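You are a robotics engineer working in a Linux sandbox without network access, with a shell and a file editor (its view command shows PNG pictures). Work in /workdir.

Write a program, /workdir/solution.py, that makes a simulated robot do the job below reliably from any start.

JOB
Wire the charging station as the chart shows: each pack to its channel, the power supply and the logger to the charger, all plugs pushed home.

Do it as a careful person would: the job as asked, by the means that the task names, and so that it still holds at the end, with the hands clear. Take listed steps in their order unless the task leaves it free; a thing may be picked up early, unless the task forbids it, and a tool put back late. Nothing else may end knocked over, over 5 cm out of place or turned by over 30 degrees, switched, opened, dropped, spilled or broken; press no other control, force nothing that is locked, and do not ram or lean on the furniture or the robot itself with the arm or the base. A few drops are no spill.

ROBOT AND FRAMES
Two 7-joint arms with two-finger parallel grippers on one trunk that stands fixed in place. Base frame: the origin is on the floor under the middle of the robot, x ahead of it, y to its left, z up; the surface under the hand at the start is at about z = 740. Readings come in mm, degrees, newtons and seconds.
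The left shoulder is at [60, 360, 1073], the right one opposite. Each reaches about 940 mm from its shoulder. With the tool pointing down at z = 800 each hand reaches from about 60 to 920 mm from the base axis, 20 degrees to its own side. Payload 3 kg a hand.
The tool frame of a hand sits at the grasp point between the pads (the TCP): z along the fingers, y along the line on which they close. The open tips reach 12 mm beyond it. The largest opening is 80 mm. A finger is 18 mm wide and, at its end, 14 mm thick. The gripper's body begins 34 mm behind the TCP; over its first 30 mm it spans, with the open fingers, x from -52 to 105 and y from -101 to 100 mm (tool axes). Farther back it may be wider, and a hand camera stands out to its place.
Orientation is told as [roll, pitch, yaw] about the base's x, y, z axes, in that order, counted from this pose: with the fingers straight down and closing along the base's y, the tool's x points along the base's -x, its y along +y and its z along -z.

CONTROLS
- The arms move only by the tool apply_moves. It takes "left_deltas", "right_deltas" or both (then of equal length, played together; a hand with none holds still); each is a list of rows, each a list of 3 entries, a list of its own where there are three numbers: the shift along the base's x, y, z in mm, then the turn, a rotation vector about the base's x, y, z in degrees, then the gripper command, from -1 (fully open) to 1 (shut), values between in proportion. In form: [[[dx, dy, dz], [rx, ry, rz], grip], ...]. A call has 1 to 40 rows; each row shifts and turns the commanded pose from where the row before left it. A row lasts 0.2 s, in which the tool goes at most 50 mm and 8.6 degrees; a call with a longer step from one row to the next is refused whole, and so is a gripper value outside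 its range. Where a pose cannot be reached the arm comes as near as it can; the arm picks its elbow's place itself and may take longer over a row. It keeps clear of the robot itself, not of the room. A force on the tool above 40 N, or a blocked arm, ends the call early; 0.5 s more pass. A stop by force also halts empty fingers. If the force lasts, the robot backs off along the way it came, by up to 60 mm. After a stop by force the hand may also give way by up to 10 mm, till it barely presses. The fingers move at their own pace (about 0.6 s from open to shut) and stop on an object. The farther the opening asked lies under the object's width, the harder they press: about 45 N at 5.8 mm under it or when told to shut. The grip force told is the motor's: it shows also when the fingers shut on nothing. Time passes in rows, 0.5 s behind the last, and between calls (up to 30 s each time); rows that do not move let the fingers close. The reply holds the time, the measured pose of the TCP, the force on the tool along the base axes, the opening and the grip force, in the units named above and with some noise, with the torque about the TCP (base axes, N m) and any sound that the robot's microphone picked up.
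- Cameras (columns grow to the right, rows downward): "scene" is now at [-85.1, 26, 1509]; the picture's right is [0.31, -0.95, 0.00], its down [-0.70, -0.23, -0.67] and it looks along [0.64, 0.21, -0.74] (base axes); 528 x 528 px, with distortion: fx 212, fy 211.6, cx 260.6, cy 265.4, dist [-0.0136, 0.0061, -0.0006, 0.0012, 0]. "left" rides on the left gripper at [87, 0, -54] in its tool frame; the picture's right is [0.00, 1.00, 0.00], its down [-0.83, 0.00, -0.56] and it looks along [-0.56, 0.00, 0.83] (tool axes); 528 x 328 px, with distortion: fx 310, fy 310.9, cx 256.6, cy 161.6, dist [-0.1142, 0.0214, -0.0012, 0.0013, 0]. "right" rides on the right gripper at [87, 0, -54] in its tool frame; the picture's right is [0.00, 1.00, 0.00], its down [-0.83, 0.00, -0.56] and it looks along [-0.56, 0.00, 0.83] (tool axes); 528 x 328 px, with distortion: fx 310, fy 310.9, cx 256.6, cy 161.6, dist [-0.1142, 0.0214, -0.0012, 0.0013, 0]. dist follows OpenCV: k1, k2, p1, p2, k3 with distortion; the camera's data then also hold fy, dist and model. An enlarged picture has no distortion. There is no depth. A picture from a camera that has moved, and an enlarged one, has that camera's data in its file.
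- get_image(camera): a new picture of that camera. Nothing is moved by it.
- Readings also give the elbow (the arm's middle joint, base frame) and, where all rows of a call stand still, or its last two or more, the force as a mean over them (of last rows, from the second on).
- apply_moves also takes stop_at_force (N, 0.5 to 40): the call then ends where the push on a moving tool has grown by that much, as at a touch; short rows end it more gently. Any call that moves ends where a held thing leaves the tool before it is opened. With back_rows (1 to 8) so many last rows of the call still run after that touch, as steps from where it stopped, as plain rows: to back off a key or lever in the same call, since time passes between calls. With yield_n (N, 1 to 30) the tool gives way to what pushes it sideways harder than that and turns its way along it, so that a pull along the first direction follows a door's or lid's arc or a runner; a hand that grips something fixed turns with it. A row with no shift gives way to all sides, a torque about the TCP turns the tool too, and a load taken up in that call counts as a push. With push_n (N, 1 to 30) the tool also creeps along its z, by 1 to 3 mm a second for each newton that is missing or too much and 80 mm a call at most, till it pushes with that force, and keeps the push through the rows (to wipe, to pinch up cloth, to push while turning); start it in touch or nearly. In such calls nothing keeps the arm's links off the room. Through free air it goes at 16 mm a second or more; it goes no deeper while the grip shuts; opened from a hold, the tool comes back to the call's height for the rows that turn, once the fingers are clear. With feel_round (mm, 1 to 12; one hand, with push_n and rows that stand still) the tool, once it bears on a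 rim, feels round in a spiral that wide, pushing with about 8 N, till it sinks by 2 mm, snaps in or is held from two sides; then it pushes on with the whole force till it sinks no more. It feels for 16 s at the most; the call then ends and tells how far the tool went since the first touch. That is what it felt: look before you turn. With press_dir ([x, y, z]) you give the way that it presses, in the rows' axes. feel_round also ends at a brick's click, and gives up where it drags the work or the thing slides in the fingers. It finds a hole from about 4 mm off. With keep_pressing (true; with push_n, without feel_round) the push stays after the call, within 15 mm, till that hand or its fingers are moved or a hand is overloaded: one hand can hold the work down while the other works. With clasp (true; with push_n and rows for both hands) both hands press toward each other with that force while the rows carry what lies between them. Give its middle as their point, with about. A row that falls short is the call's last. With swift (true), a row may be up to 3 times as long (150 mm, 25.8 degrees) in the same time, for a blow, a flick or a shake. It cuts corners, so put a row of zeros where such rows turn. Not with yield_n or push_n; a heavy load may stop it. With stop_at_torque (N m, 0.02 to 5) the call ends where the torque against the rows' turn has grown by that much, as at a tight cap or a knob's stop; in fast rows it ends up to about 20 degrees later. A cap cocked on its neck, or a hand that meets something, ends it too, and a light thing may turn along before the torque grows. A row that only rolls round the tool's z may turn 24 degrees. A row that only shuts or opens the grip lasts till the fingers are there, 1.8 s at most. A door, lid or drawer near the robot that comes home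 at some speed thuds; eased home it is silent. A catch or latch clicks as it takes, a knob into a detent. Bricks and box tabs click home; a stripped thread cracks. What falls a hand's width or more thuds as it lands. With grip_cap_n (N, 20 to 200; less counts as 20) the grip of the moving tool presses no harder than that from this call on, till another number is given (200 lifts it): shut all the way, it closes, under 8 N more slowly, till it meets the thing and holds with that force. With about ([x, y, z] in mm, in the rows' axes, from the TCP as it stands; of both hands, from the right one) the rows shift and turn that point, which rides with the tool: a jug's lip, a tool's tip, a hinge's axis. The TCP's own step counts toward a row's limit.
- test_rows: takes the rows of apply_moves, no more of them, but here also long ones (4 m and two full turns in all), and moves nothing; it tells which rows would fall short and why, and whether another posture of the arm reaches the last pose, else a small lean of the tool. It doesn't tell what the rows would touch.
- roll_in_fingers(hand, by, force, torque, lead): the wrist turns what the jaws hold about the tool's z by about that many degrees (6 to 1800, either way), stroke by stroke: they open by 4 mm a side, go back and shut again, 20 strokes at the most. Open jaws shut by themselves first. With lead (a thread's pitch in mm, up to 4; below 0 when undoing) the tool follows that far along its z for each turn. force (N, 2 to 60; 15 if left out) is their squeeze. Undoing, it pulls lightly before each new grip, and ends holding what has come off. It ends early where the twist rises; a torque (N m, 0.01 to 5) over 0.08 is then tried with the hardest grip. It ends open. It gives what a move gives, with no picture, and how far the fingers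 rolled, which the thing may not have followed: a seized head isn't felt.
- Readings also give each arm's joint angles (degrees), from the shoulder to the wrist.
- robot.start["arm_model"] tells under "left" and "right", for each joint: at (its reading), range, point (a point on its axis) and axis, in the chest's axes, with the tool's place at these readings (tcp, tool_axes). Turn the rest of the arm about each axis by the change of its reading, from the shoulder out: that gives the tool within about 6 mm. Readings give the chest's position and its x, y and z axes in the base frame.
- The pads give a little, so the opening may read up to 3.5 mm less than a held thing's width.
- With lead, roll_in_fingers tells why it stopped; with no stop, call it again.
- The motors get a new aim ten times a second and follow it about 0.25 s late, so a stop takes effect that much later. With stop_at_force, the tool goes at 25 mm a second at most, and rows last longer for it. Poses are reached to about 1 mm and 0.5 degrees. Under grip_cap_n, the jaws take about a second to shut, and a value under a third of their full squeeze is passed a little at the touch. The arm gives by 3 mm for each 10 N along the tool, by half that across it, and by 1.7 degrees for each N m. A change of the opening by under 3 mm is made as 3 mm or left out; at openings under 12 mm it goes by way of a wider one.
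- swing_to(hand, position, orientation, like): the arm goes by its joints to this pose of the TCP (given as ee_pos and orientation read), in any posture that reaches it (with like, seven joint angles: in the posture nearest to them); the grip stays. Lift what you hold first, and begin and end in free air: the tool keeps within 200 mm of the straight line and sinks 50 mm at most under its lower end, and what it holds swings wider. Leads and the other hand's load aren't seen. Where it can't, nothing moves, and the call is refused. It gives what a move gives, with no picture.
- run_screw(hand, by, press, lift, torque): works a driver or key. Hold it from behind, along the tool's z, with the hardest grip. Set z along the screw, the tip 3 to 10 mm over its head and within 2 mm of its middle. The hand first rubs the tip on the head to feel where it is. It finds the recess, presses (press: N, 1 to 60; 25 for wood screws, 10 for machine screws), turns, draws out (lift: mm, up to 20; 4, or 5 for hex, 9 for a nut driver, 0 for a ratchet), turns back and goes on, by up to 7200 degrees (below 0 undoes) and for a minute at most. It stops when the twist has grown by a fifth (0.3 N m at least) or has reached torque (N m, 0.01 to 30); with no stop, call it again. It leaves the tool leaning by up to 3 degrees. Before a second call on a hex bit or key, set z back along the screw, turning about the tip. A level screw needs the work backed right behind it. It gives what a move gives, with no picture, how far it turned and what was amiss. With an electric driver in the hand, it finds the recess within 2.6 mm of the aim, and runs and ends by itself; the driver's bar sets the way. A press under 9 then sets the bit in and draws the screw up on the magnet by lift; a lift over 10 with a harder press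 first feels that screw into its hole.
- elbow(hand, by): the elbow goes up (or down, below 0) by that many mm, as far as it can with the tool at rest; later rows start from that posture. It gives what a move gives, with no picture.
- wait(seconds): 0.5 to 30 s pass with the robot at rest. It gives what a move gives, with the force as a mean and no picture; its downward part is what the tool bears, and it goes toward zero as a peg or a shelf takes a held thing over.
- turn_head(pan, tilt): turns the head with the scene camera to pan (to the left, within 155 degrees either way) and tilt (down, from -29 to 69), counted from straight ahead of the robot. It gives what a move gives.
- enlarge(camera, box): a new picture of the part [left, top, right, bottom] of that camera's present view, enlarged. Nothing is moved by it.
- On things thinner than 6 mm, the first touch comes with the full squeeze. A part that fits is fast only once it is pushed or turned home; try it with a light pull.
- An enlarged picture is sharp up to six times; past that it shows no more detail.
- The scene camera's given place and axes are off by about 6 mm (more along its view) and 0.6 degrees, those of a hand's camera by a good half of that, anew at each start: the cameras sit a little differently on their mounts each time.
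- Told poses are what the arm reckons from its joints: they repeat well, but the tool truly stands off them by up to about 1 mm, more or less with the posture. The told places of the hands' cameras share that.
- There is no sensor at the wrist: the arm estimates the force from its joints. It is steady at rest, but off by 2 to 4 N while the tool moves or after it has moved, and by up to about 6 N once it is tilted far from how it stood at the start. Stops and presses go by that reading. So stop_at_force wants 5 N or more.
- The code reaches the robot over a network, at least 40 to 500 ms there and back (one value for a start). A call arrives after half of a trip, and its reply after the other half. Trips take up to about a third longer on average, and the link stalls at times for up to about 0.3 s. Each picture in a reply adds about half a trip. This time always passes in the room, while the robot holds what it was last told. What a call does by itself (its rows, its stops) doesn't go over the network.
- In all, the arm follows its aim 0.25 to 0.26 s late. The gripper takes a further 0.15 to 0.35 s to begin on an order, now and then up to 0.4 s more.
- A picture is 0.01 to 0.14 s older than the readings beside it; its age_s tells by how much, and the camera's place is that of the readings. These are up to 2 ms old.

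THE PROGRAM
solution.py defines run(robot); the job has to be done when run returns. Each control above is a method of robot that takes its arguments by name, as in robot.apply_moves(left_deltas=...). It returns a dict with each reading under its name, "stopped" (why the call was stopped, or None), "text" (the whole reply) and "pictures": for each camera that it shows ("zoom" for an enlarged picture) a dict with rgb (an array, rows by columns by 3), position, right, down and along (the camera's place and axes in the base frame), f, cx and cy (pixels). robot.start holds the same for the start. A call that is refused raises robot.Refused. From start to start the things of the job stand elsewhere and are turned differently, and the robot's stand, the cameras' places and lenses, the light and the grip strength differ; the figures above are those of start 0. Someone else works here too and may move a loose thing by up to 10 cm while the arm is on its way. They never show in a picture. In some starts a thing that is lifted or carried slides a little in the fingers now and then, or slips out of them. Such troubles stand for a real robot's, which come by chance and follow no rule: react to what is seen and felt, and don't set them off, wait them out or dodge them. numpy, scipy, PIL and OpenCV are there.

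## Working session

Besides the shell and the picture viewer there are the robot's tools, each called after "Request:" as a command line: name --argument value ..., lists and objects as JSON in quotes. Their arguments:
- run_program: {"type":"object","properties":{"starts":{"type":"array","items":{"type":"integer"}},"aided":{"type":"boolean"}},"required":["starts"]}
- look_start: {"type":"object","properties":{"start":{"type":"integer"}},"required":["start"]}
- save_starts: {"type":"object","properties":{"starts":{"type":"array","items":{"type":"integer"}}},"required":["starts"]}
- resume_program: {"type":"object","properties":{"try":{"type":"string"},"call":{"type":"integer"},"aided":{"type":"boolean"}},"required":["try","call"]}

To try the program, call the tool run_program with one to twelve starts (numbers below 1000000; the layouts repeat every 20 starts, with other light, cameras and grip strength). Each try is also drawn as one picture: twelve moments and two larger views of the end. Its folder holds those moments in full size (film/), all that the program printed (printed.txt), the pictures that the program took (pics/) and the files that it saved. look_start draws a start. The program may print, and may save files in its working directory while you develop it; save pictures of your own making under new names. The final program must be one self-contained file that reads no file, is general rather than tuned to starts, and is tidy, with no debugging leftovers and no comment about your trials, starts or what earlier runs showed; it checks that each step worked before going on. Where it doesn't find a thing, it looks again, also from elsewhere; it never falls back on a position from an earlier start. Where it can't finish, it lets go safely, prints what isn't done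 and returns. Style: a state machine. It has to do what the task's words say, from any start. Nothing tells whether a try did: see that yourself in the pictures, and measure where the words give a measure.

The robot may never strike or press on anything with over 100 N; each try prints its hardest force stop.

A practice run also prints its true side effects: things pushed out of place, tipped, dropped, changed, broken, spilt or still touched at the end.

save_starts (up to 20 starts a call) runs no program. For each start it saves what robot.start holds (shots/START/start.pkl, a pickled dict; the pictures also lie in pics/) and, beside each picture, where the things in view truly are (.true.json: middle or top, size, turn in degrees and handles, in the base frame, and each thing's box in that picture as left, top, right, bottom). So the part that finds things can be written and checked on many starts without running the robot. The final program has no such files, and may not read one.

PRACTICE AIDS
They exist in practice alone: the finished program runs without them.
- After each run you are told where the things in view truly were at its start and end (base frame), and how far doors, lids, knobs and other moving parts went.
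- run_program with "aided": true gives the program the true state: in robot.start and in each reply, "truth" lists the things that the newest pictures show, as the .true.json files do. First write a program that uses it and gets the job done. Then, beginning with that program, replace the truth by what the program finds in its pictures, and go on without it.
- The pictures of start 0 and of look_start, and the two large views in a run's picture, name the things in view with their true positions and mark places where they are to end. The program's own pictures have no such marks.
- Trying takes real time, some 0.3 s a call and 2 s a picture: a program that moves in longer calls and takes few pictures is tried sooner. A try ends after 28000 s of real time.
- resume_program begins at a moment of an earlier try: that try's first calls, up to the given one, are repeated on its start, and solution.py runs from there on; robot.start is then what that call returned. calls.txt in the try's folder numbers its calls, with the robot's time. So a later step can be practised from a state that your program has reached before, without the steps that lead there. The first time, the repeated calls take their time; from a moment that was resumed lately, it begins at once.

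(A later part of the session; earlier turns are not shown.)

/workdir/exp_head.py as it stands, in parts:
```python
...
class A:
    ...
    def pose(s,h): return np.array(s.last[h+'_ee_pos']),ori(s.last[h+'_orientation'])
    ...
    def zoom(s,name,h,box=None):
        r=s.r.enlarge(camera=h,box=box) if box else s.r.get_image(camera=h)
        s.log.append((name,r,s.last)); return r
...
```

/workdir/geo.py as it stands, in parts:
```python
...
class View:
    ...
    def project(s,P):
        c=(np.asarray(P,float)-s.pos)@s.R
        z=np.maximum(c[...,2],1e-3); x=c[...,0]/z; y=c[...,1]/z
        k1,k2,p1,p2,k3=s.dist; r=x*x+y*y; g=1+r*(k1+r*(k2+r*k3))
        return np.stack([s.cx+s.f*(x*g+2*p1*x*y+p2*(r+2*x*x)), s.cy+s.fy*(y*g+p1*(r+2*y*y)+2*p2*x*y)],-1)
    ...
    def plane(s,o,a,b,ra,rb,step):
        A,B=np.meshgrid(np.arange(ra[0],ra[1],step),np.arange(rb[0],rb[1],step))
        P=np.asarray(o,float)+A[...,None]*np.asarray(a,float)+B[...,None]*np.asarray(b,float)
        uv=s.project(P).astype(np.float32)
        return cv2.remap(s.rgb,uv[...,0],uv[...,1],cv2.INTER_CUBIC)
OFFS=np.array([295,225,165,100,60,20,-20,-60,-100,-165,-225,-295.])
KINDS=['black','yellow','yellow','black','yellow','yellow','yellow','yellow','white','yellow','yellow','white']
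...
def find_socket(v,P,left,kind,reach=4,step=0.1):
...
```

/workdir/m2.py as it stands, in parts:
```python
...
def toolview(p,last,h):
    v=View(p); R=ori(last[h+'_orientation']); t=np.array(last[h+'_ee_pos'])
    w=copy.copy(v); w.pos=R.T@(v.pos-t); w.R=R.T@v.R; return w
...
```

```bash
cd /workdir; cat >> geo.py <<'E'
def peak(p):
    i=int(np.clip(np.argmax(p),1,len(p)-2)); a,b,c=p[i-1:i+2]
    return i+0.5*(a-c)/min(a-2*b+c,-1e-9)
def find_pad(w,side,width,step=0.1):
    y0=width/2+8.3
    o=np.array([9,side*y0,8.5])
    im=w.plane(o,[0,side,0],[0,0,1],(-14,12),(-16,11),step)
    g=cv2.GaussianBlur(im.astype(np.float32).mean(2),(0,0),2)
    lg=np.log(g+5)
    n=lambda mm:int(round(mm/step))
    T=np.zeros((n(10),n(7)),np.float32)
    T[:n(8),:n(5)]=-1/(n(8)*n(5)); T[:n(8),n(5):]=0.5/(n(8)*n(2)); T[n(8):,:n(5)]=0.5/(n(2)*n(5))
    S=cv2.matchTemplate(lg,T,cv2.TM_CCORR); j,i=np.unravel_index(S.argmax(),S.shape)
    I,J=i+n(5),j+n(8)
    a=I-n(1.5)+0.5+peak(np.diff(g[J-n(8):J-n(2),I-n(1.5):I+n(1.5)].mean(0)))
    b=J-n(1.5)+0.5+peak(np.diff(g[J-n(1.5):J+n(1.5),I-n(5):I-n(1)].mean(1)))
    P=o+np.array([0,side*(a*step-14),b*step-16])
    return P,float(S.max())
E
cat > ba1.py <<'E'
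import pickle,numpy as np,cv2,copy
from geo import *
from m2 import toolview,ori
from scipy.optimize import least_squares
np.set_printoptions(precision=2,suppress=True)
L=pickle.load(open('runs/006_start0/log.pkl','rb'))
V={e[0]:View(list(e[1]['pictures'].values())[0]) for e in L if e[0].startswith('cal')}
def mod(v,x):
    w=copy.copy(v); w.pos=v.pos+v.R@x[:3]; w.R=v.R@Rot.from_rotvec(np.radians(x[3:6])).as_matrix(); return w
X=np.array([2.4,-2.67,0.42,0.23,-0.07,-0.4])
obs=[]
for n,v in V.items():
    for k in range(12):
        P=np.array([749,174.4+OFFS[k],772.3])
        r=find_socket(mod(v,X),P,[0,1,0],KINDS[k],3)
        if r and r[1]>0.4: obs.append((n,k,mod(v,X).project(r[0]),r[1]))
print(len(obs))
def res(x):
    P=x[6:9]+OFFS[:,None]*np.array([-np.sin(x[9]/57.3),np.cos(x[9]/57.3),0]); out=[]
    W={n:mod(v,x) for n,v in V.items()}
    for n,k,uv,s in obs: out+=list((W[n].project(P[k])-uv)*160/W[n].f/0.15)
    return np.r_[out,x[:3]/3,x[3:6]/0.35]
r=least_squares(res,np.r_[X,749,174,772,0],loss='soft_l1')
print(r.x)
e=r.fun[:-6].reshape(-1,2)*0.15
for n in V:
    ee=np.array([x for o,x in zip(obs,e) if o[0]==n])
    if len(ee): print(n,len(ee),ee.mean(0),ee.std(0))
pts=[]
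for n,rr,l in L:
    if n.startswith('fing'):
        w=mod(toolview(list(rr['pictures'].values())[0],l,'left'),r.x)
        for side in(-1,1):
            P,s=find_pad(w,side,l['left_width']); print(n,l['left_width'],P,round(P[1]-side*l['left_width']/2,2),round(s,2)); pts.append((w,w.project(P),side,l['left_width']))
rf=least_squares(lambda x:np.concatenate([(w.project([x[0],side*(wd/2+x[1])+x[3],x[2]])-uv)*100/w.f for w,uv,side,wd in pts]),[9,8.3,8.5,0])
print(rf.x,rf.fun)
E
python3 ba1.py
```

```text
65
[  1.75  -2.43   2.06   0.25  -0.05  -0.48 750.39 174.13 771.56   0.04]
cal0 5 [ 0.   -0.06] [0.17 0.1 ]
calz0 2 [ 0.03 -0.24] [0.   0.01]
cal1 6 [0.12 0.15] [0.05 0.14]
calz1 2 [ 0.02 -0.07] [0.01 0.  ]
cal2 5 [0.04 0.  ] [0.15 0.16]
calz2 2 [-0.13 -0.15] [0.02 0.02]
cal3 3 [-0.13  0.16] [0.16 0.1 ]
calz3 3 [-0.01  0.03] [0.01 0.04]
cal4 2 [0.11 0.07] [0.11 0.37]
calz4 4 [-0.18 -0.11] [0.06 0.06]
cal5 1 [-0.29  0.28] [0. 0.]
calz5 2 [-0.22  0.22] [0.04 0.01]
cal6 5 [-0.06  0.02] [0.04 0.07]
cal7 2 [-0.01  0.08] [0.07 0.17]
calz7 4 [-0.08 -0.06] [0.03 0.02]
cal8 4 [0.16 0.22] [0.05 0.11]
calz8 3 [ 0.04 -0.02] [0.06 0.05]
cal9 3 [ 0.08 -0.18] [0.12 0.15]
calz9 3 [ 0.04 -0.34] [0.03 0.02]
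cal10 4 [0.03 0.12] [0.17 0.09]
fing80 80.0 [  9.   -49.14   9.54] -9.14 1.85
fing80 80.0 [ 9.   49.06  9.47] 9.06 1.63
fingfull80 80.0 [  9.   -49.12   9.44] -9.12 1.88
fingfull80 80.0 [ 9.   48.89  9.41] 8.89 1.61
fing50 50.0 [  9.   -34.37   9.56] -9.37 1.81
fing50 50.0 [ 9.  34.   9.5] 9.0 1.64
fingfull50 50.0 [  9.   -34.37   9.48] -9.37 1.89
fingfull50 50.0 [ 9.   33.86  9.4 ] 8.86 1.67
fing30 30.0 [  9.   -24.16   9.39] -9.16 1.8
fing30 30.0 [ 9.   24.17  9.31] 9.17 1.66
fingfull30 30.0 [  9.   -24.17   9.26] -9.17 1.91
fingfull30 30.0 [ 9.   24.04  9.28] 9.04 1.7
[ 8.61  9.29  9.72 -0.11] [-0.06  0.11 -0.1   0.05 -0.02  0.01  0.05 -0.01  0.11  0.13  0.04  0.07
  0.14  0.05  0.15 -0.02 -0.11 -0.03 -0.14 -0.1  -0.06 -0.14  0.01 -0.12]
```

```bash
cd /workdir; cat exp_head.py > solution.py; cat >> solution.py <<'E'
def run(robot):
    a=A(robot)
    P={'left':np.array([470,570,1030.]),'right':np.array([470,-340,1030.])}
    D={h:P[h]-a.pose(h)[0] for h in P}; n=int(max(np.linalg.norm(d) for d in D.values())/45)+1
    a.last=robot.apply_moves(**{h+'_deltas':[[(D[h]/n).tolist(),[0,0,0],-1]]*n for h in P})
    r=a.zoom('full','scene'); c=r['pictures']['scene']
    T=[t['centre'] for t in r['truth'] if 'plug' in t['name']]
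    x=max(t[0] for t in T)+40; y=np.mean([t['centre'][1] for t in r['truth'] if 'lead' in t['name']])
    def tile(name,Q,size):
        d=np.array(Q)-c['position']; z=d@c['along']; u=c['cx']+c['f']*(d@c['right'])/z; v=c['cy']+c['f']*(d@c['down'])/z
        w=max(44,size/2*c['f']/z); a.zoom(name,'scene',[int(u-w),int(v-w),int(u+w),int(v+w)])
    tile('all',(x,y,800),900)
    tile('t0',(x-170,y+190,740),480); tile('t1',(x-170,y-190,740),480)
    tile('chart',(x+180,y,910),420)
    pickle.dump(a.log,open('log.pkl','wb'))
E
```

```text
(no output)
```

Request:
run_program --starts '[20,21,22,23,24,25,26,27,28,29]' --aided true

```text
start 20: the program ran to its end; ended at 3 s after 6 calls; force stops 0; side effects: none; picture: runs/007_start20/film.png
truly, at the start (base frame, mm): black power lead middle [603.0, 141.0, 743.0]; black power plug middle [709.0, 198.0, 746.0], turned -67.0 degrees; black power plug middle [728.0, 154.0, 746.0], turned -67.0 degrees; red charging lead middle [580.0, 466.0, 743.0]; yellow charging plug middle [687.0, 526.0, 746.0], turned -72.0 degrees; yellow charging plug middle [702.0, 480.0, 746.0], turned -72.0 degrees; red charging lead middle [608.0, 318.0, 743.0]; yellow charging plug middle [690.0, 409.0, 746.0], turned -53.0 degrees; yellow charging plug middle [719.0, 370.0, 746.0], turned -53.0 degrees; red charging lead middle [532.0, 33.0, 743.0]; yellow charging plug middle [655.0, 35.0, 746.0], turned -99.0 degrees; yellow charging plug middle [646.0, -12.0, 746.0], turned -98.0 degrees; red charging lead middle [600.0, -63.0, 743.0]; yellow charging plug middle [719.0, -34.0, 746.0], turned -88.0 degrees; yellow charging plug middle [721.0, -82.0, 746.0], turned -88.0 degrees; white data lead middle [569.0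, 63.0, 744.0]
truly, at the end (base frame, mm): black power lead middle [603.0, 141.0, 743.0]; black power plug middle [709.0, 198.0, 746.0], turned -67.0 degrees; black power plug middle [728.0, 154.0, 746.0], turned -67.0 degrees; red charging lead middle [580.0, 466.0, 743.0]; yellow charging plug middle [687.0, 526.0, 746.0], turned -72.0 degrees; yellow charging plug middle [702.0, 480.0, 746.0], turned -72.0 degrees; red charging lead middle [608.0, 318.0, 743.0]; yellow charging plug middle [690.0, 409.0, 746.0], turned -53.0 degrees; yellow charging plug middle [719.0, 370.0, 746.0], turned -53.0 degrees; red charging lead middle [532.0, 33.0, 743.0]; yellow charging plug middle [655.0, 35.0, 746.0], turned -99.0 degrees; yellow charging plug middle [646.0, -12.0, 746.0], turned -98.0 degrees; red charging lead middle [600.0, -63.0, 743.0]; yellow charging plug middle [719.0, -34.0, 746.0], turned -88.0 degrees; yellow charging plug middle [721.0, -82.0, 746.0], turned -88.0 degrees; white data lead middle [569.0, 63.0, 744.0]

start 21: the program ran to its end; ended at 7 s after 6 calls; force stops 0; side effects: none; picture: runs/007_start21/film.png
truly, at the start (base frame, mm): black power lead middle [603.0, 318.0, 745.0]; black power plug middle [722.0, 286.0, 746.0], turned -116.0 degrees; black power plug middle [699.0, 241.0, 746.0], turned -118.0 degrees; red charging lead middle [543.0, 492.0, 743.0]; yellow charging plug middle [666.0, 485.0, 746.0], turned -104.0 degrees; yellow charging plug middle [654.0, 438.0, 746.0], turned -104.0 degrees; red charging lead middle [643.0, 313.0, 743.0]; yellow charging plug middle [749.0, 375.0, 746.0], turned -71.0 degrees; yellow charging plug middle [764.0, 330.0, 746.0], turned -70.0 degrees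; red charging lead middle [584.0, 32.0, 743.0]; yellow charging plug middle [706.0, 28.0, 746.0], turned -103.0 degrees; yellow charging plug middle [696.0, -19.0, 746.0], turned -103.0 degrees; red charging lead middle [615.0, -128.0, 743.0]; yellow charging plug middle [731.0, -90.0, 746.0], turned -83.0 degrees; yellow charging plug middle [737.0, -137.0, 746.0], turned -83.0 degrees; white data lead middle [657.0, 144.0, 743.0]
truly, at the end (base frame, mm): black power lead middle [603.0, 318.0, 745.0]; black power plug middle [722.0, 286.0, 746.0], turned -116.0 degrees; black power plug middle [699.0, 241.0, 746.0], turned -118.0 degrees; red charging lead middle [543.0, 492.0, 743.0]; yellow charging plug middle [666.0, 485.0, 746.0], turned -104.0 degrees; yellow charging plug middle [654.0, 438.0, 746.0], turned -104.0 degrees; red charging lead middle [643.0, 313.0, 743.0]; yellow charging plug middle [749.0, 375.0, 746.0], turned -71.0 degrees; yellow charging plug middle [764.0, 330.0, 746.0], turned -70.0 degrees; red charging lead middle [584.0, 32.0, 743.0]; yellow charging plug middle [706.0, 28.0, 746.0], turned -103.0 degrees; yellow charging plug middle [696.0, -19.0, 746.0], turned -103.0 degrees; red charging lead middle [615.0, -128.0, 743.0]; yellow charging plug middle [731.0, -90.0, 746.0], turned -83.0 degrees; yellow charging plug middle [737.0, -137.0, 746.0], turned -83.0 degrees; white data lead middle [657.0, 144.0, 743.0]

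start 22: the program ran to its end; ended at 3 s after 6 calls; force stops 0; side effects: none; picture: runs/007_start22/film.png
truly, at the start (base frame, mm): black power lead middle [470.0, 127.0, 743.0]; black power plug middle [573.0, 195.0, 746.0], turned -68.0 degrees; black power plug middle [591.0, 150.0, 746.0], turned -68.0 degrees; red charging lead middle [483.0, 373.0, 743.0]; yellow charging plug middle [604.0, 396.0, 746.0], turned -91.0 degrees; yellow charging plug middle [603.0, 348.0, 746.0], turned -91.0 degrees; red charging lead middle [521.0, 250.0, 743.0]; yellow charging plug middle [630.0, 306.0, 746.0], turned -74.0 degrees; yellow charging plug middle [644.0, 260.0, 746.0], turned -74.0 degrees; red charging lead middle [452.0, -8.0, 745.0]; yellow charging plug middle [578.0, -3.0, 746.0], turned -98.0 degrees; yellow charging plug middle [565.0, -51.0, 746.0], turned -95.0 degrees; red charging lead middle [508.0, -152.0, 743.0]; yellow charging plug middle [630.0, -133.0, 746.0], turned -92.0 degrees; yellow charging plug middle [628.0, -181.0, 746.0], turned -92.0 degrees; white data lead middle [531.0, -16.0, 743.0]
truly, at the end (base frame, mm): black power lead middle [470.0, 127.0, 743.0]; black power plug middle [573.0, 195.0, 746.0], turned -68.0 degrees; black power plug middle [591.0, 150.0, 746.0], turned -68.0 degrees; red charging lead middle [483.0, 373.0, 743.0]; yellow charging plug middle [604.0, 396.0, 746.0], turned -91.0 degrees; yellow charging plug middle [603.0, 348.0, 746.0], turned -91.0 degrees; red charging lead middle [521.0, 250.0, 743.0]; yellow charging plug middle [630.0, 306.0, 746.0], turned -74.0 degrees; yellow charging plug middle [644.0, 260.0, 746.0], turned -74.0 degrees; red charging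 lead middle [452.0, -8.0, 745.0]; yellow charging plug middle [578.0, -3.0, 746.0], turned -98.0 degrees; yellow charging plug middle [565.0, -51.0, 746.0], turned -95.0 degrees; red charging lead middle [508.0, -152.0, 743.0]; yellow charging plug middle [630.0, -133.0, 746.0], turned -92.0 degrees; yellow charging plug middle [628.0, -181.0, 746.0], turned -92.0 degrees; white data lead middle [531.0, -16.0, 743.0]

start 23: the program ran to its end; ended at 4 s after 6 calls; force stops 0; side effects: none; picture: runs/007_start23/film.png
truly, at the start (base frame, mm): black power lead middle [589.0, 189.0, 743.0]; black power plug middle [701.0, 244.0, 746.0], turned -80.0 degrees; black power plug middle [709.0, 197.0, 746.0], turned -80.0 degrees; red charging lead middle [527.0, 465.0, 743.0]; yellow charging plug middle [649.0, 448.0, 746.0], turned -109.0 degrees; yellow charging plug middle [633.0, 403.0, 746.0], turned -109.0 degrees; red charging lead middle [502.0, 262.0, 743.0]; yellow charging plug middle [624.0, 280.0, 746.0], turned -93.0 degrees; yellow charging plug middle [621.0, 232.0, 746.0], turned -93.0 degrees; red charging lead middle [489.0, -50.0, 743.0]; yellow charging plug middle [604.0, -8.0, 746.0], turned -81.0 degrees; yellow charging plug middle [611.0, -55.0, 746.0], turned -81.0 degrees; red charging lead middle [587.0, -102.0, 743.0]; yellow charging plug middle [713.0, -107.0, 746.0], turned -119.0 degrees; yellow charging plug middle [689.0, -149.0, 746.0], turned -119.0 degrees; white data lead middle [520.0, 73.0, 743.0]
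truly, at the end (base frame, mm): black power lead middle [589.0, 189.0, 743.0]; black power plug middle [701.0, 244.0, 746.0], turned -80.0 degrees; black power plug middle [709.0, 197.0, 746.0], turned -80.0 degrees; red charging lead middle [527.0, 465.0, 743.0]; yellow charging plug middle [649.0, 448.0, 746.0], turned -109.0 degrees; yellow charging plug middle [633.0, 403.0, 746.0], turned -109.0 degrees; red charging lead middle [502.0, 262.0, 743.0]; yellow charging plug middle [624.0, 280.0, 746.0], turned -93.0 degrees; yellow charging plug middle [621.0, 232.0, 746.0], turned -93.0 degrees; red charging lead middle [489.0, -50.0, 743.0]; yellow charging plug middle [604.0, -8.0, 746.0], turned -81.0 degrees; yellow charging plug middle [611.0, -55.0, 746.0], turned -81.0 degrees; red charging lead middle [587.0, -102.0, 743.0]; yellow charging plug middle [713.0, -107.0, 746.0], turned -119.0 degrees; yellow charging plug middle [689.0, -149.0, 746.0], turned -119.0 degrees; white data lead middle [520.0, 73.0, 743.0]

start 24: the program ran to its end; ended at 4 s after 6 calls; force stops 0; side effects: none; picture: runs/007_start24/film.png
truly, at the start (base frame, mm): black power lead middle [481.0, 204.0, 743.0]; black power plug middle [597.0, 165.0, 746.0], turned -114.0 degrees; black power plug middle [575.0, 122.0, 746.0], turned -117.0 degrees; red charging lead middle [507.0, 438.0, 743.0]; yellow charging plug middle [630.0, 443.0, 746.0], turned -99.0 degrees; yellow charging plug middle [623.0, 396.0, 746.0], turned -99.0 degrees; red charging lead middle [548.0, 221.0, 744.0]; yellow charging plug middle [651.0, 288.0, 746.0], turned -69.0 degrees; yellow charging plug middle [668.0, 243.0, 746.0], turned -67.0 degrees; red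 charging lead middle [548.0, -15.0, 743.0]; yellow charging plug middle [670.0, -15.0, 746.0], turned -101.0 degrees; yellow charging plug middle [661.0, -62.0, 746.0], turned -101.0 degrees; red charging lead middle [445.0, -175.0, 743.0]; yellow charging plug middle [552.0, -115.0, 746.0], turned -72.0 degrees; yellow charging plug middle [567.0, -161.0, 746.0], turned -72.0 degrees; white data lead middle [517.0, 117.0, 743.0]
truly, at the end (base frame, mm): black power lead middle [481.0, 204.0, 743.0]; black power plug middle [597.0, 165.0, 746.0], turned -114.0 degrees; black power plug middle [575.0, 122.0, 746.0], turned -117.0 degrees; red charging lead middle [507.0, 438.0, 743.0]; yellow charging plug middle [630.0, 443.0, 746.0], turned -99.0 degrees; yellow charging plug middle [623.0, 396.0, 746.0], turned -99.0 degrees; red charging lead middle [548.0, 221.0, 744.0]; yellow charging plug middle [651.0, 288.0, 746.0], turned -69.0 degrees; yellow charging plug middle [668.0, 243.0, 746.0], turned -67.0 degrees; red charging lead middle [548.0, -15.0, 743.0]; yellow charging plug middle [670.0, -15.0, 746.0], turned -101.0 degrees; yellow charging plug middle [661.0, -62.0, 746.0], turned -101.0 degrees; red charging lead middle [445.0, -175.0, 743.0]; yellow charging plug middle [552.0, -115.0, 746.0], turned -72.0 degrees; yellow charging plug middle [567.0, -161.0, 746.0], turned -72.0 degrees; white data lead middle [517.0, 117.0, 743.0]

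start 25: the program ran to its end; ended at 5 s after 6 calls; force stops 0; side effects: none; picture: runs/007_start25/film.png
truly, at the start (base frame, mm): black power lead middle [366.0, 95.0, 743.0]; black power plug middle [486.0, 126.0, 746.0], turned -89.0 degrees; black power plug middle [487.0, 81.0, 746.0], turned -88.0 degrees; red charging lead middle [364.0, 317.0, 743.0]; yellow charging plug middle [458.0, 397.0, 746.0], turned -61.0 degrees; yellow charging plug middle [481.0, 355.0, 746.0], turned -61.0 degrees; red charging lead middle [458.0, 200.0, 743.0]; yellow charging plug middle [560.0, 268.0, 746.0], turned -67.0 degrees; yellow charging plug middle [578.0, 224.0, 746.0], turned -67.0 degrees; red charging lead middle [358.0, -22.0, 743.0]; yellow charging plug middle [481.0, -25.0, 746.0], turned -102.0 degrees; yellow charging plug middle [471.0, -71.0, 746.0], turned -102.0 degrees; red charging lead middle [455.0, -119.0, 743.0]; yellow charging plug middle [577.0, -132.0, 746.0], turned -107.0 degrees; yellow charging plug middle [562.0, -178.0, 746.0], turned -107.0 degrees; white data lead middle [449.0, 76.0, 743.0]
truly, at the end (base frame, mm): black power lead middle [366.0, 95.0, 743.0]; black power plug middle [486.0, 126.0, 746.0], turned -89.0 degrees; black power plug middle [487.0, 81.0, 746.0], turned -88.0 degrees; red charging lead middle [364.0, 317.0, 743.0]; yellow charging plug middle [458.0, 397.0, 746.0], turned -61.0 degrees; yellow charging plug middle [481.0, 355.0, 746.0], turned -61.0 degrees; red charging lead middle [458.0, 200.0, 743.0]; yellow charging plug middle [560.0, 268.0, 746.0], turned -67.0 degrees; yellow charging plug middle [578.0, 224.0, 746.0], turned -67.0 degrees; red charging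 lead middle [358.0, -22.0, 743.0]; yellow charging plug middle [481.0, -25.0, 746.0], turned -102.0 degrees; yellow charging plug middle [471.0, -71.0, 746.0], turned -102.0 degrees; red charging lead middle [455.0, -119.0, 743.0]; yellow charging plug middle [577.0, -132.0, 746.0], turned -107.0 degrees; yellow charging plug middle [562.0, -178.0, 746.0], turned -107.0 degrees; white data lead middle [449.0, 76.0, 743.0]

start 26: the program ran to its end; ended at 3 s after 6 calls; force stops 0; side effects: none; picture: runs/007_start26/film.png
truly, at the start (base frame, mm): black power lead middle [504.0, 250.0, 749.0]; black power plug middle [620.0, 282.0, 746.0], turned -87.0 degrees; black power plug middle [622.0, 232.0, 746.0], turned -88.0 degrees; red charging lead middle [435.0, 344.0, 744.0]; yellow charging plug middle [531.0, 420.0, 746.0], turned -62.0 degrees; yellow charging plug middle [554.0, 377.0, 746.0], turned -65.0 degrees; red charging lead middle [439.0, 274.0, 743.0]; yellow charging plug middle [560.0, 281.0, 746.0], turned -97.0 degrees; yellow charging plug middle [558.0, 235.0, 746.0], turned -97.0 degrees; red charging lead middle [514.0, -69.0, 744.0]; yellow charging plug middle [612.0, 4.0, 746.0], turned -68.0 degrees; yellow charging plug middle [630.0, -40.0, 746.0], turned -68.0 degrees; red charging lead middle [414.0, -32.0, 743.0]; yellow charging plug middle [536.0, -41.0, 746.0], turned -106.0 degrees; yellow charging plug middle [524.0, -87.0, 746.0], turned -106.0 degrees; white data lead middle [439.0, 130.0, 743.0]
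truly, at the end (base frame, mm): black power lead middle [504.0, 250.0, 749.0]; black power plug middle [620.0, 282.0, 746.0], turned -87.0 degrees; black power plug middle [622.0, 232.0, 746.0], turned -88.0 degrees; red charging lead middle [435.0, 344.0, 744.0]; yellow charging plug middle [531.0, 420.0, 746.0], turned -62.0 degrees; yellow charging plug middle [554.0, 377.0, 746.0], turned -65.0 degrees; red charging lead middle [439.0, 274.0, 743.0]; yellow charging plug middle [560.0, 281.0, 746.0], turned -97.0 degrees; yellow charging plug middle [558.0, 235.0, 746.0], turned -97.0 degrees; red charging lead middle [514.0, -69.0, 744.0]; yellow charging plug middle [612.0, 4.0, 746.0], turned -68.0 degrees; yellow charging plug middle [630.0, -40.0, 746.0], turned -68.0 degrees; red charging lead middle [414.0, -32.0, 743.0]; yellow charging plug middle [536.0, -41.0, 746.0], turned -106.0 degrees; yellow charging plug middle [524.0, -87.0, 746.0], turned -106.0 degrees; white data lead middle [439.0, 130.0, 743.0]

start 27: the program ran to its end; ended at 5 s after 6 calls; force stops 0; side effects: none; picture: runs/007_start27/film.png
truly, at the start (base frame, mm): black power lead middle [503.0, 149.0, 743.0]; black power plug middle [624.0, 175.0, 746.0], turned -89.0 degrees; black power plug middle [625.0, 127.0, 746.0], turned -89.0 degrees; red charging lead middle [498.0, 364.0, 743.0]; yellow charging plug middle [615.0, 404.0, 746.0], turned -85.0 degrees; yellow charging plug middle [620.0, 355.0, 746.0], turned -84.0 degrees; red charging lead middle [561.0, 325.0, 744.0]; yellow charging plug middle [677.0, 285.0, 746.0], turned -121.0 degrees; yellow charging plug middle [652.0, 243.0, 746.0], turned -121.0 degrees; red charging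 lead middle [452.0, -19.0, 743.0]; yellow charging plug middle [575.0, -15.0, 746.0], turned -100.0 degrees; yellow charging plug middle [567.0, -63.0, 746.0], turned -100.0 degrees; red charging lead middle [516.0, -147.0, 743.0]; yellow charging plug middle [631.0, -102.0, 746.0], turned -80.0 degrees; yellow charging plug middle [639.0, -149.0, 746.0], turned -80.0 degrees; white data lead middle [567.0, 9.0, 743.0]
truly, at the end (base frame, mm): black power lead middle [503.0, 149.0, 743.0]; black power plug middle [624.0, 175.0, 746.0], turned -89.0 degrees; black power plug middle [625.0, 127.0, 746.0], turned -89.0 degrees; red charging lead middle [498.0, 364.0, 743.0]; yellow charging plug middle [615.0, 404.0, 746.0], turned -85.0 degrees; yellow charging plug middle [620.0, 355.0, 746.0], turned -84.0 degrees; red charging lead middle [561.0, 325.0, 744.0]; yellow charging plug middle [677.0, 285.0, 746.0], turned -121.0 degrees; yellow charging plug middle [652.0, 243.0, 746.0], turned -121.0 degrees; red charging lead middle [452.0, -19.0, 743.0]; yellow charging plug middle [575.0, -15.0, 746.0], turned -100.0 degrees; yellow charging plug middle [567.0, -63.0, 746.0], turned -100.0 degrees; red charging lead middle [516.0, -147.0, 743.0]; yellow charging plug middle [631.0, -102.0, 746.0], turned -80.0 degrees; yellow charging plug middle [639.0, -149.0, 746.0], turned -80.0 degrees; white data lead middle [567.0, 9.0, 743.0]

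start 28: the program ran to its end; ended at 3 s after 6 calls; force stops 0; side effects: none; picture: runs/007_start28/film.png
truly, at the start (base frame, mm): black power lead middle [422.0, 186.0, 743.0]; black power plug middle [540.0, 223.0, 746.0], turned -84.0 degrees; black power plug middle [545.0, 175.0, 746.0], turned -84.0 degrees; red charging lead middle [344.0, 403.0, 743.0]; yellow charging plug middle [465.0, 425.0, 746.0], turned -91.0 degrees; yellow charging plug middle [464.0, 377.0, 746.0], turned -91.0 degrees; red charging lead middle [379.0, 322.0, 743.0]; yellow charging plug middle [501.0, 333.0, 746.0], turned -96.0 degrees; yellow charging plug middle [496.0, 285.0, 746.0], turned -96.0 degrees; red charging lead middle [422.0, -81.0, 743.0]; yellow charging plug middle [522.0, -16.0, 746.0], turned -73.0 degrees; yellow charging plug middle [546.0, -59.0, 746.0], turned -69.0 degrees; red charging lead middle [401.0, -142.0, 744.0]; yellow charging plug middle [519.0, -131.0, 746.0], turned -96.0 degrees; yellow charging plug middle [522.0, -159.0, 746.0], turned -88.0 degrees; white data lead middle [354.0, 121.0, 743.0]
truly, at the end (base frame, mm): black power lead middle [422.0, 186.0, 743.0]; black power plug middle [540.0, 223.0, 746.0], turned -84.0 degrees; black power plug middle [545.0, 175.0, 746.0], turned -84.0 degrees; red charging lead middle [344.0, 403.0, 743.0]; yellow charging plug middle [465.0, 425.0, 746.0], turned -91.0 degrees; yellow charging plug middle [464.0, 377.0, 746.0], turned -91.0 degrees; red charging lead middle [379.0, 322.0, 743.0]; yellow charging plug middle [501.0, 333.0, 746.0], turned -96.0 degrees; yellow charging plug middle [496.0, 285.0, 746.0], turned -96.0 degrees; red charging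 lead middle [422.0, -81.0, 743.0]; yellow charging plug middle [522.0, -16.0, 746.0], turned -73.0 degrees; yellow charging plug middle [546.0, -59.0, 746.0], turned -69.0 degrees; red charging lead middle [401.0, -142.0, 744.0]; yellow charging plug middle [519.0, -131.0, 746.0], turned -96.0 degrees; yellow charging plug middle [522.0, -159.0, 746.0], turned -88.0 degrees; white data lead middle [354.0, 121.0, 743.0]

start 29: the program ran to its end; ended at 5 s after 6 calls; force stops 0; side effects: none; picture: runs/007_start29/film.png
truly, at the start (base frame, mm): black power lead middle [569.0, 155.0, 744.0]; black power plug middle [651.0, 134.0, 746.0], turned -69.0 degrees; black power plug middle [668.0, 89.0, 746.0], turned -70.0 degrees; red charging lead middle [528.0, 427.0, 743.0]; yellow charging plug middle [649.0, 410.0, 746.0], turned -110.0 degrees; yellow charging plug middle [633.0, 364.0, 746.0], turned -110.0 degrees; red charging lead middle [443.0, 212.0, 743.0]; yellow charging plug middle [564.0, 228.0, 746.0], turned -89.0 degrees; yellow charging plug middle [561.0, 179.0, 746.0], turned -93.0 degrees; red charging lead middle [534.0, 10.0, 743.0]; yellow charging plug middle [656.0, -4.0, 746.0], turned -108.0 degrees; yellow charging plug middle [641.0, -50.0, 746.0], turned -108.0 degrees; red charging lead middle [538.0, -143.0, 743.0]; yellow charging plug middle [652.0, -97.0, 746.0], turned -79.0 degrees; yellow charging plug middle [661.0, -144.0, 746.0], turned -79.0 degrees; white data lead middle [460.0, 111.0, 743.0]
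truly, at the end (base frame, mm): black power lead middle [569.0, 155.0, 744.0]; black power plug middle [651.0, 134.0, 746.0], turned -69.0 degrees; black power plug middle [668.0, 89.0, 746.0], turned -70.0 degrees; red charging lead middle [528.0, 427.0, 743.0]; yellow charging plug middle [649.0, 410.0, 746.0], turned -110.0 degrees; yellow charging plug middle [633.0, 364.0, 746.0], turned -110.0 degrees; red charging lead middle [443.0, 212.0, 743.0]; yellow charging plug middle [564.0, 228.0, 746.0], turned -89.0 degrees; yellow charging plug middle [561.0, 179.0, 746.0], turned -93.0 degrees; red charging lead middle [534.0, 10.0, 743.0]; yellow charging plug middle [656.0, -4.0, 746.0], turned -108.0 degrees; yellow charging plug middle [641.0, -50.0, 746.0], turned -108.0 degrees; red charging lead middle [538.0, -143.0, 743.0]; yellow charging plug middle [652.0, -97.0, 746.0], turned -79.0 degrees; yellow charging plug middle [661.0, -144.0, 746.0], turned -79.0 degrees; white data lead middle [460.0, 111.0, 743.0]
```

```bash
cd /workdir; ls -l --time-style=full-iso runs/*/log.pkl | tail -10
```

```text
-rw-r--r-- 1 agent agent  4202973 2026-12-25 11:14:10.749997050 +0000 runs/007_start20/log.pkl
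-rw-r--r-- 1 agent agent  4202972 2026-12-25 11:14:14.179743924 +0000 runs/007_start21/log.pkl
-rw-r--r-- 1 agent agent  4202986 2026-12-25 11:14:38.481617386 +0000 runs/007_start22/log.pkl
-rw-r--r-- 1 agent agent  4202977 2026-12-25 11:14:39.022880624 +0000 runs/007_start23/log.pkl
-rw-r--r-- 1 agent agent  4202983 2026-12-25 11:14:11.410240794 +0000 runs/007_start24/log.pkl
-rw-r--r-- 1 agent agent  4202986 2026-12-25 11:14:11.733843685 +0000 runs/007_start25/log.pkl
-rw-r--r-- 1 agent agent  4202992 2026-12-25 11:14:57.575008493 +0000 runs/007_start26/log.pkl
-rw-r--r-- 1 agent agent  4202985 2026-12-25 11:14:37.845998193 +0000 runs/007_start27/log.pkl
-rw-r--r-- 1 agent agent  4202977 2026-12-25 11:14:57.827881944 +0000 runs/007_start28/log.pkl
-rw-r--r-- 1 agent agent  4202978 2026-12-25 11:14:38.585286911 +0000 runs/007_start29/log.pkl
```

```bash
cd /workdir && ls -la && ls runs && cat exp_head.py && cat geo.py
```

```text
total 64
drwxr-xr-x  7 agent agent 4096 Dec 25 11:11 .
drwxr-xr-x 22 root  root  4096 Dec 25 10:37 ..
-rw-r--r--  1 agent agent 1292 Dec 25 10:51 ba0.py
-rw-r--r--  1 agent agent 1681 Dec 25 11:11 ba1.py
-rw-r--r--  1 agent agent  234 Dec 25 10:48 dump.py
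-rw-r--r--  1 agent agent 1849 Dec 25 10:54 exp_head.py
-rw-r--r--  1 agent agent 3505 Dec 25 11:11 geo.py
-rw-r--r--  1 agent agent 1727 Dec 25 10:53 m1.py
-rw-r--r--  1 agent agent 1462 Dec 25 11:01 m2.py
drwxr-xr-x  2 agent agent 4096 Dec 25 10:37 pics
drwxr-xr-x 17 agent agent 4096 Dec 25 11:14 runs
drwxr-xr-x 22 agent agent 4096 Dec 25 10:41 shots
-rw-r--r--  1 agent agent 2786 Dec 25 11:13 solution.py
drwxr-xr-x  3 agent agent 4096 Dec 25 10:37 start0
drwxr-xr-x  3 agent agent 4096 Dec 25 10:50 tmp
-rw-r--r--  1 agent agent  825 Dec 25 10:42 tools_m.py
002_start0
003_start0
004_start0
005_start0
006_start0
007_start20
007_start21
007_start22
007_start23
007_start24
007_start25
007_start26
007_start27
007_start28
007_start29
import numpy as np, pickle, time
from scipy.spatial.transform import Rotation as Rot
R0=np.diag([-1.,1,-1])
def ori(o): return Rot.from_euler('xyz',o,degrees=True).as_matrix()@R0
def G(w): return float(np.clip(1-w/40,-1,1))
class A:
    def __init__(s,robot):
        s.r=robot; s.last=robot.start; s.log=[]; s.g={'left':-1,'right':-1}
    def pose(s,h): return np.array(s.last[h+'_ee_pos']),ori(s.last[h+'_orientation'])
    def show(s,h,tag):
        l=s.last
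        extra=[x for x in l['text'].split('\n') if not x.startswith(('t:','left_','right_','chest','head')) and 'joints allow' not in x]
        print(tag,l[h+'_ee_pos'],l[h+'_orientation'],'w',l[h+'_width'],l[h+'_finger_force'],'F',l[h+'_wrist_force'],l['stopped'],extra)
    def rows(s,h,rows,tag='rows',**kw):
        s.last=s.r.apply_moves(**{h+'_deltas':rows},**kw); s.show(h,tag); return s.last
    def go(s,h,p,o,w=None,step=40,hold=2,**kw):
        if w is not None: s.g[h]=G(w)
        g=s.g[h]
        p0,Ra=s.pose(h); d=np.array(p,float)-p0
        rv=Rot.from_matrix(ori(o)@Ra.T).as_rotvec(degrees=True)
        n=int(max(1,np.ceil(np.linalg.norm(d)/step),np.ceil(np.linalg.norm(rv)/7)))
        return s.rows(h,[[(d/n).tolist(),(rv/n).tolist(),g]]*n+[[[0,0,0],[0,0,0],g]]*hold,'go %s'%np.round(p,1),**kw)
    def fine(s,h,p,o,tol=0.35):
        for k in range(4):
            if np.linalg.norm(s.pose(h)[0]-p)<tol: break
            s.go(h,p,o)
    def grip(s,h,w,**kw):
        s.g[h]=G(w); return s.rows(h,[[[0,0,0],[0,0,0],s.g[h]]]*3,'grip',**kw)
    def zoom(s,name,h,box=None):
        r=s.r.enlarge(camera=h,box=box) if box else s.r.get_image(camera=h)
        s.log.append((name,r,s.last)); return r
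    def near(s,r,P):
        t=min([t for t in r['truth'] if 'plug' in t['name']],key=lambda t:np.linalg.norm(np.array(t['centre'])-P)); print('   truth',t); return t
import numpy as np, cv2
from scipy.spatial.transform import Rotation as Rot
class View:
    def __init__(s,p):
        s.rgb=p['rgb']; s.pos=np.array(p['position'],float)
        A=np.array([p['right'],p['down'],p['along']],float).T
        u,_,vt=np.linalg.svd(A); s.R=u@vt
        s.f=p['f']; s.fy=p.get('fy',p['f']); s.cx=p['cx']; s.cy=p['cy']; s.dist=np.array(p.get('dist',[0]*5),float)
    def project(s,P):
        c=(np.asarray(P,float)-s.pos)@s.R
        z=np.maximum(c[...,2],1e-3); x=c[...,0]/z; y=c[...,1]/z
        k1,k2,p1,p2,k3=s.dist; r=x*x+y*y; g=1+r*(k1+r*(k2+r*k3))
        return np.stack([s.cx+s.f*(x*g+2*p1*x*y+p2*(r+2*x*x)), s.cy+s.fy*(y*g+p1*(r+2*y*y)+2*p2*x*y)],-1)
    def ray(s,uv):
        uv=np.asarray(uv,float); K=np.array([[s.f,0,s.cx],[0,s.fy,s.cy],[0,0,1]])
        n=cv2.undistortPoints(uv.reshape(-1,1,2),K,s.dist).reshape(uv.shape)
        return np.concatenate([n,np.ones(n.shape[:-1]+(1,))],-1)@s.R.T
    def plane(s,o,a,b,ra,rb,step):
        A,B=np.meshgrid(np.arange(ra[0],ra[1],step),np.arange(rb[0],rb[1],step))
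        P=np.asarray(o,float)+A[...,None]*np.asarray(a,float)+B[...,None]*np.asarray(b,float)
        uv=s.project(P).astype(np.float32)
        return cv2.remap(s.rgb,uv[...,0],uv[...,1],cv2.INTER_CUBIC)
OFFS=np.array([295,225,165,100,60,20,-20,-60,-100,-165,-225,-295.])
KINDS=['black','yellow','yellow','black','yellow','yellow','yellow','yellow','white','yellow','yellow','white']
HOLE={'yellow':(15.0,7.9),'white':(13.4,5.7),'black':(6.6,6.6)}
def rim_template(kind,step):
    w,h=HOLE[kind]; n=int((w/2+1.6)/step); m=int((h/2+1.6)/step)
    a,b=np.meshgrid(np.arange(-n,n+1)*step,np.arange(-m,m+1)*step)
    d=np.hypot(a,b)-w/2 if kind=='black' else np.maximum(abs(a)-w/2,abs(b)-h/2)
    rim=np.exp(-((d-0.3)/0.35)**2); ins=np.exp(-((d+0.7)/0.35)**2)
    return (rim/rim.sum()-ins/ins.sum()).astype(np.float32)
def find_socket(v,P,left,kind,reach=4,step=0.1):
    w,h=HOLE[kind]; ra=w/2+1.6+reach; rb=h/2+1.6+reach
    cs=v.project([P+np.array(left)*a+np.array([0,0,b]) for a in(-ra,ra) for b in(-rb,rb)])
    H,W=v.rgb.shape[:2]
    if cs.min()<0 or cs[:,0].max()>W-1 or cs[:,1].max()>H-1: return None
    im=v.plane(P,left,[0,0,1],(-ra,ra),(-rb,rb),step)
    g=np.log(im.min(2).astype(np.float32)+8)
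    T=rim_template(kind,step)
    S=cv2.matchTemplate(g,T,cv2.TM_CCORR)
    j,i=np.unravel_index(S.argmax(),S.shape)
    if not(0<i<S.shape[1]-1 and 0<j<S.shape[0]-1): return None
    sub=lambda a,b,c:0.5*(a-c)/(a-2*b+c)
    a=-ra+(i+sub(*S[j,i-1:i+2])+T.shape[1]//2)*step; b=-rb+(j+sub(*S[j-1:j+2,i])+T.shape[0]//2)*step
    return P+np.array(left)*a+np.array([0,0,b]),float(S[j,i])
def peak(p):
    i=int(np.clip(np.argmax(p),1,len(p)-2)); a,b,c=p[i-1:i+2]
    return i+0.5*(a-c)/min(a-2*b+c,-1e-9)
def find_pad(w,side,width,step=0.1):
    y0=width/2+8.3
    o=np.array([9,side*y0,8.5])
    im=w.plane(o,[0,side,0],[0,0,1],(-14,12),(-16,11),step)
    g=cv2.GaussianBlur(im.astype(np.float32).mean(2),(0,0),2)
    lg=np.log(g+5)
    n=lambda mm:int(round(mm/step))
    T=np.zeros((n(10),n(7)),np.float32)
    T[:n(8),:n(5)]=-1/(n(8)*n(5)); T[:n(8),n(5):]=0.5/(n(8)*n(2)); T[n(8):,:n(5)]=0.5/(n(2)*n(5))
    S=cv2.matchTemplate(lg,T,cv2.TM_CCORR); j,i=np.unravel_index(S.argmax(),S.shape)
    I,J=i+n(5),j+n(8)
    a=I-n(1.5)+0.5+peak(np.diff(g[J-n(8):J-n(2),I-n(1.5):I+n(1.5)].mean(0)))
    b=J-n(1.5)+0.5+peak(np.diff(g[J-n(1.5):J+n(1.5),I-n(5):I-n(1)].mean(1)))
    P=o+np.array([0,side*(a*step-14),b*step-16])
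    return P,float(S.max())
```

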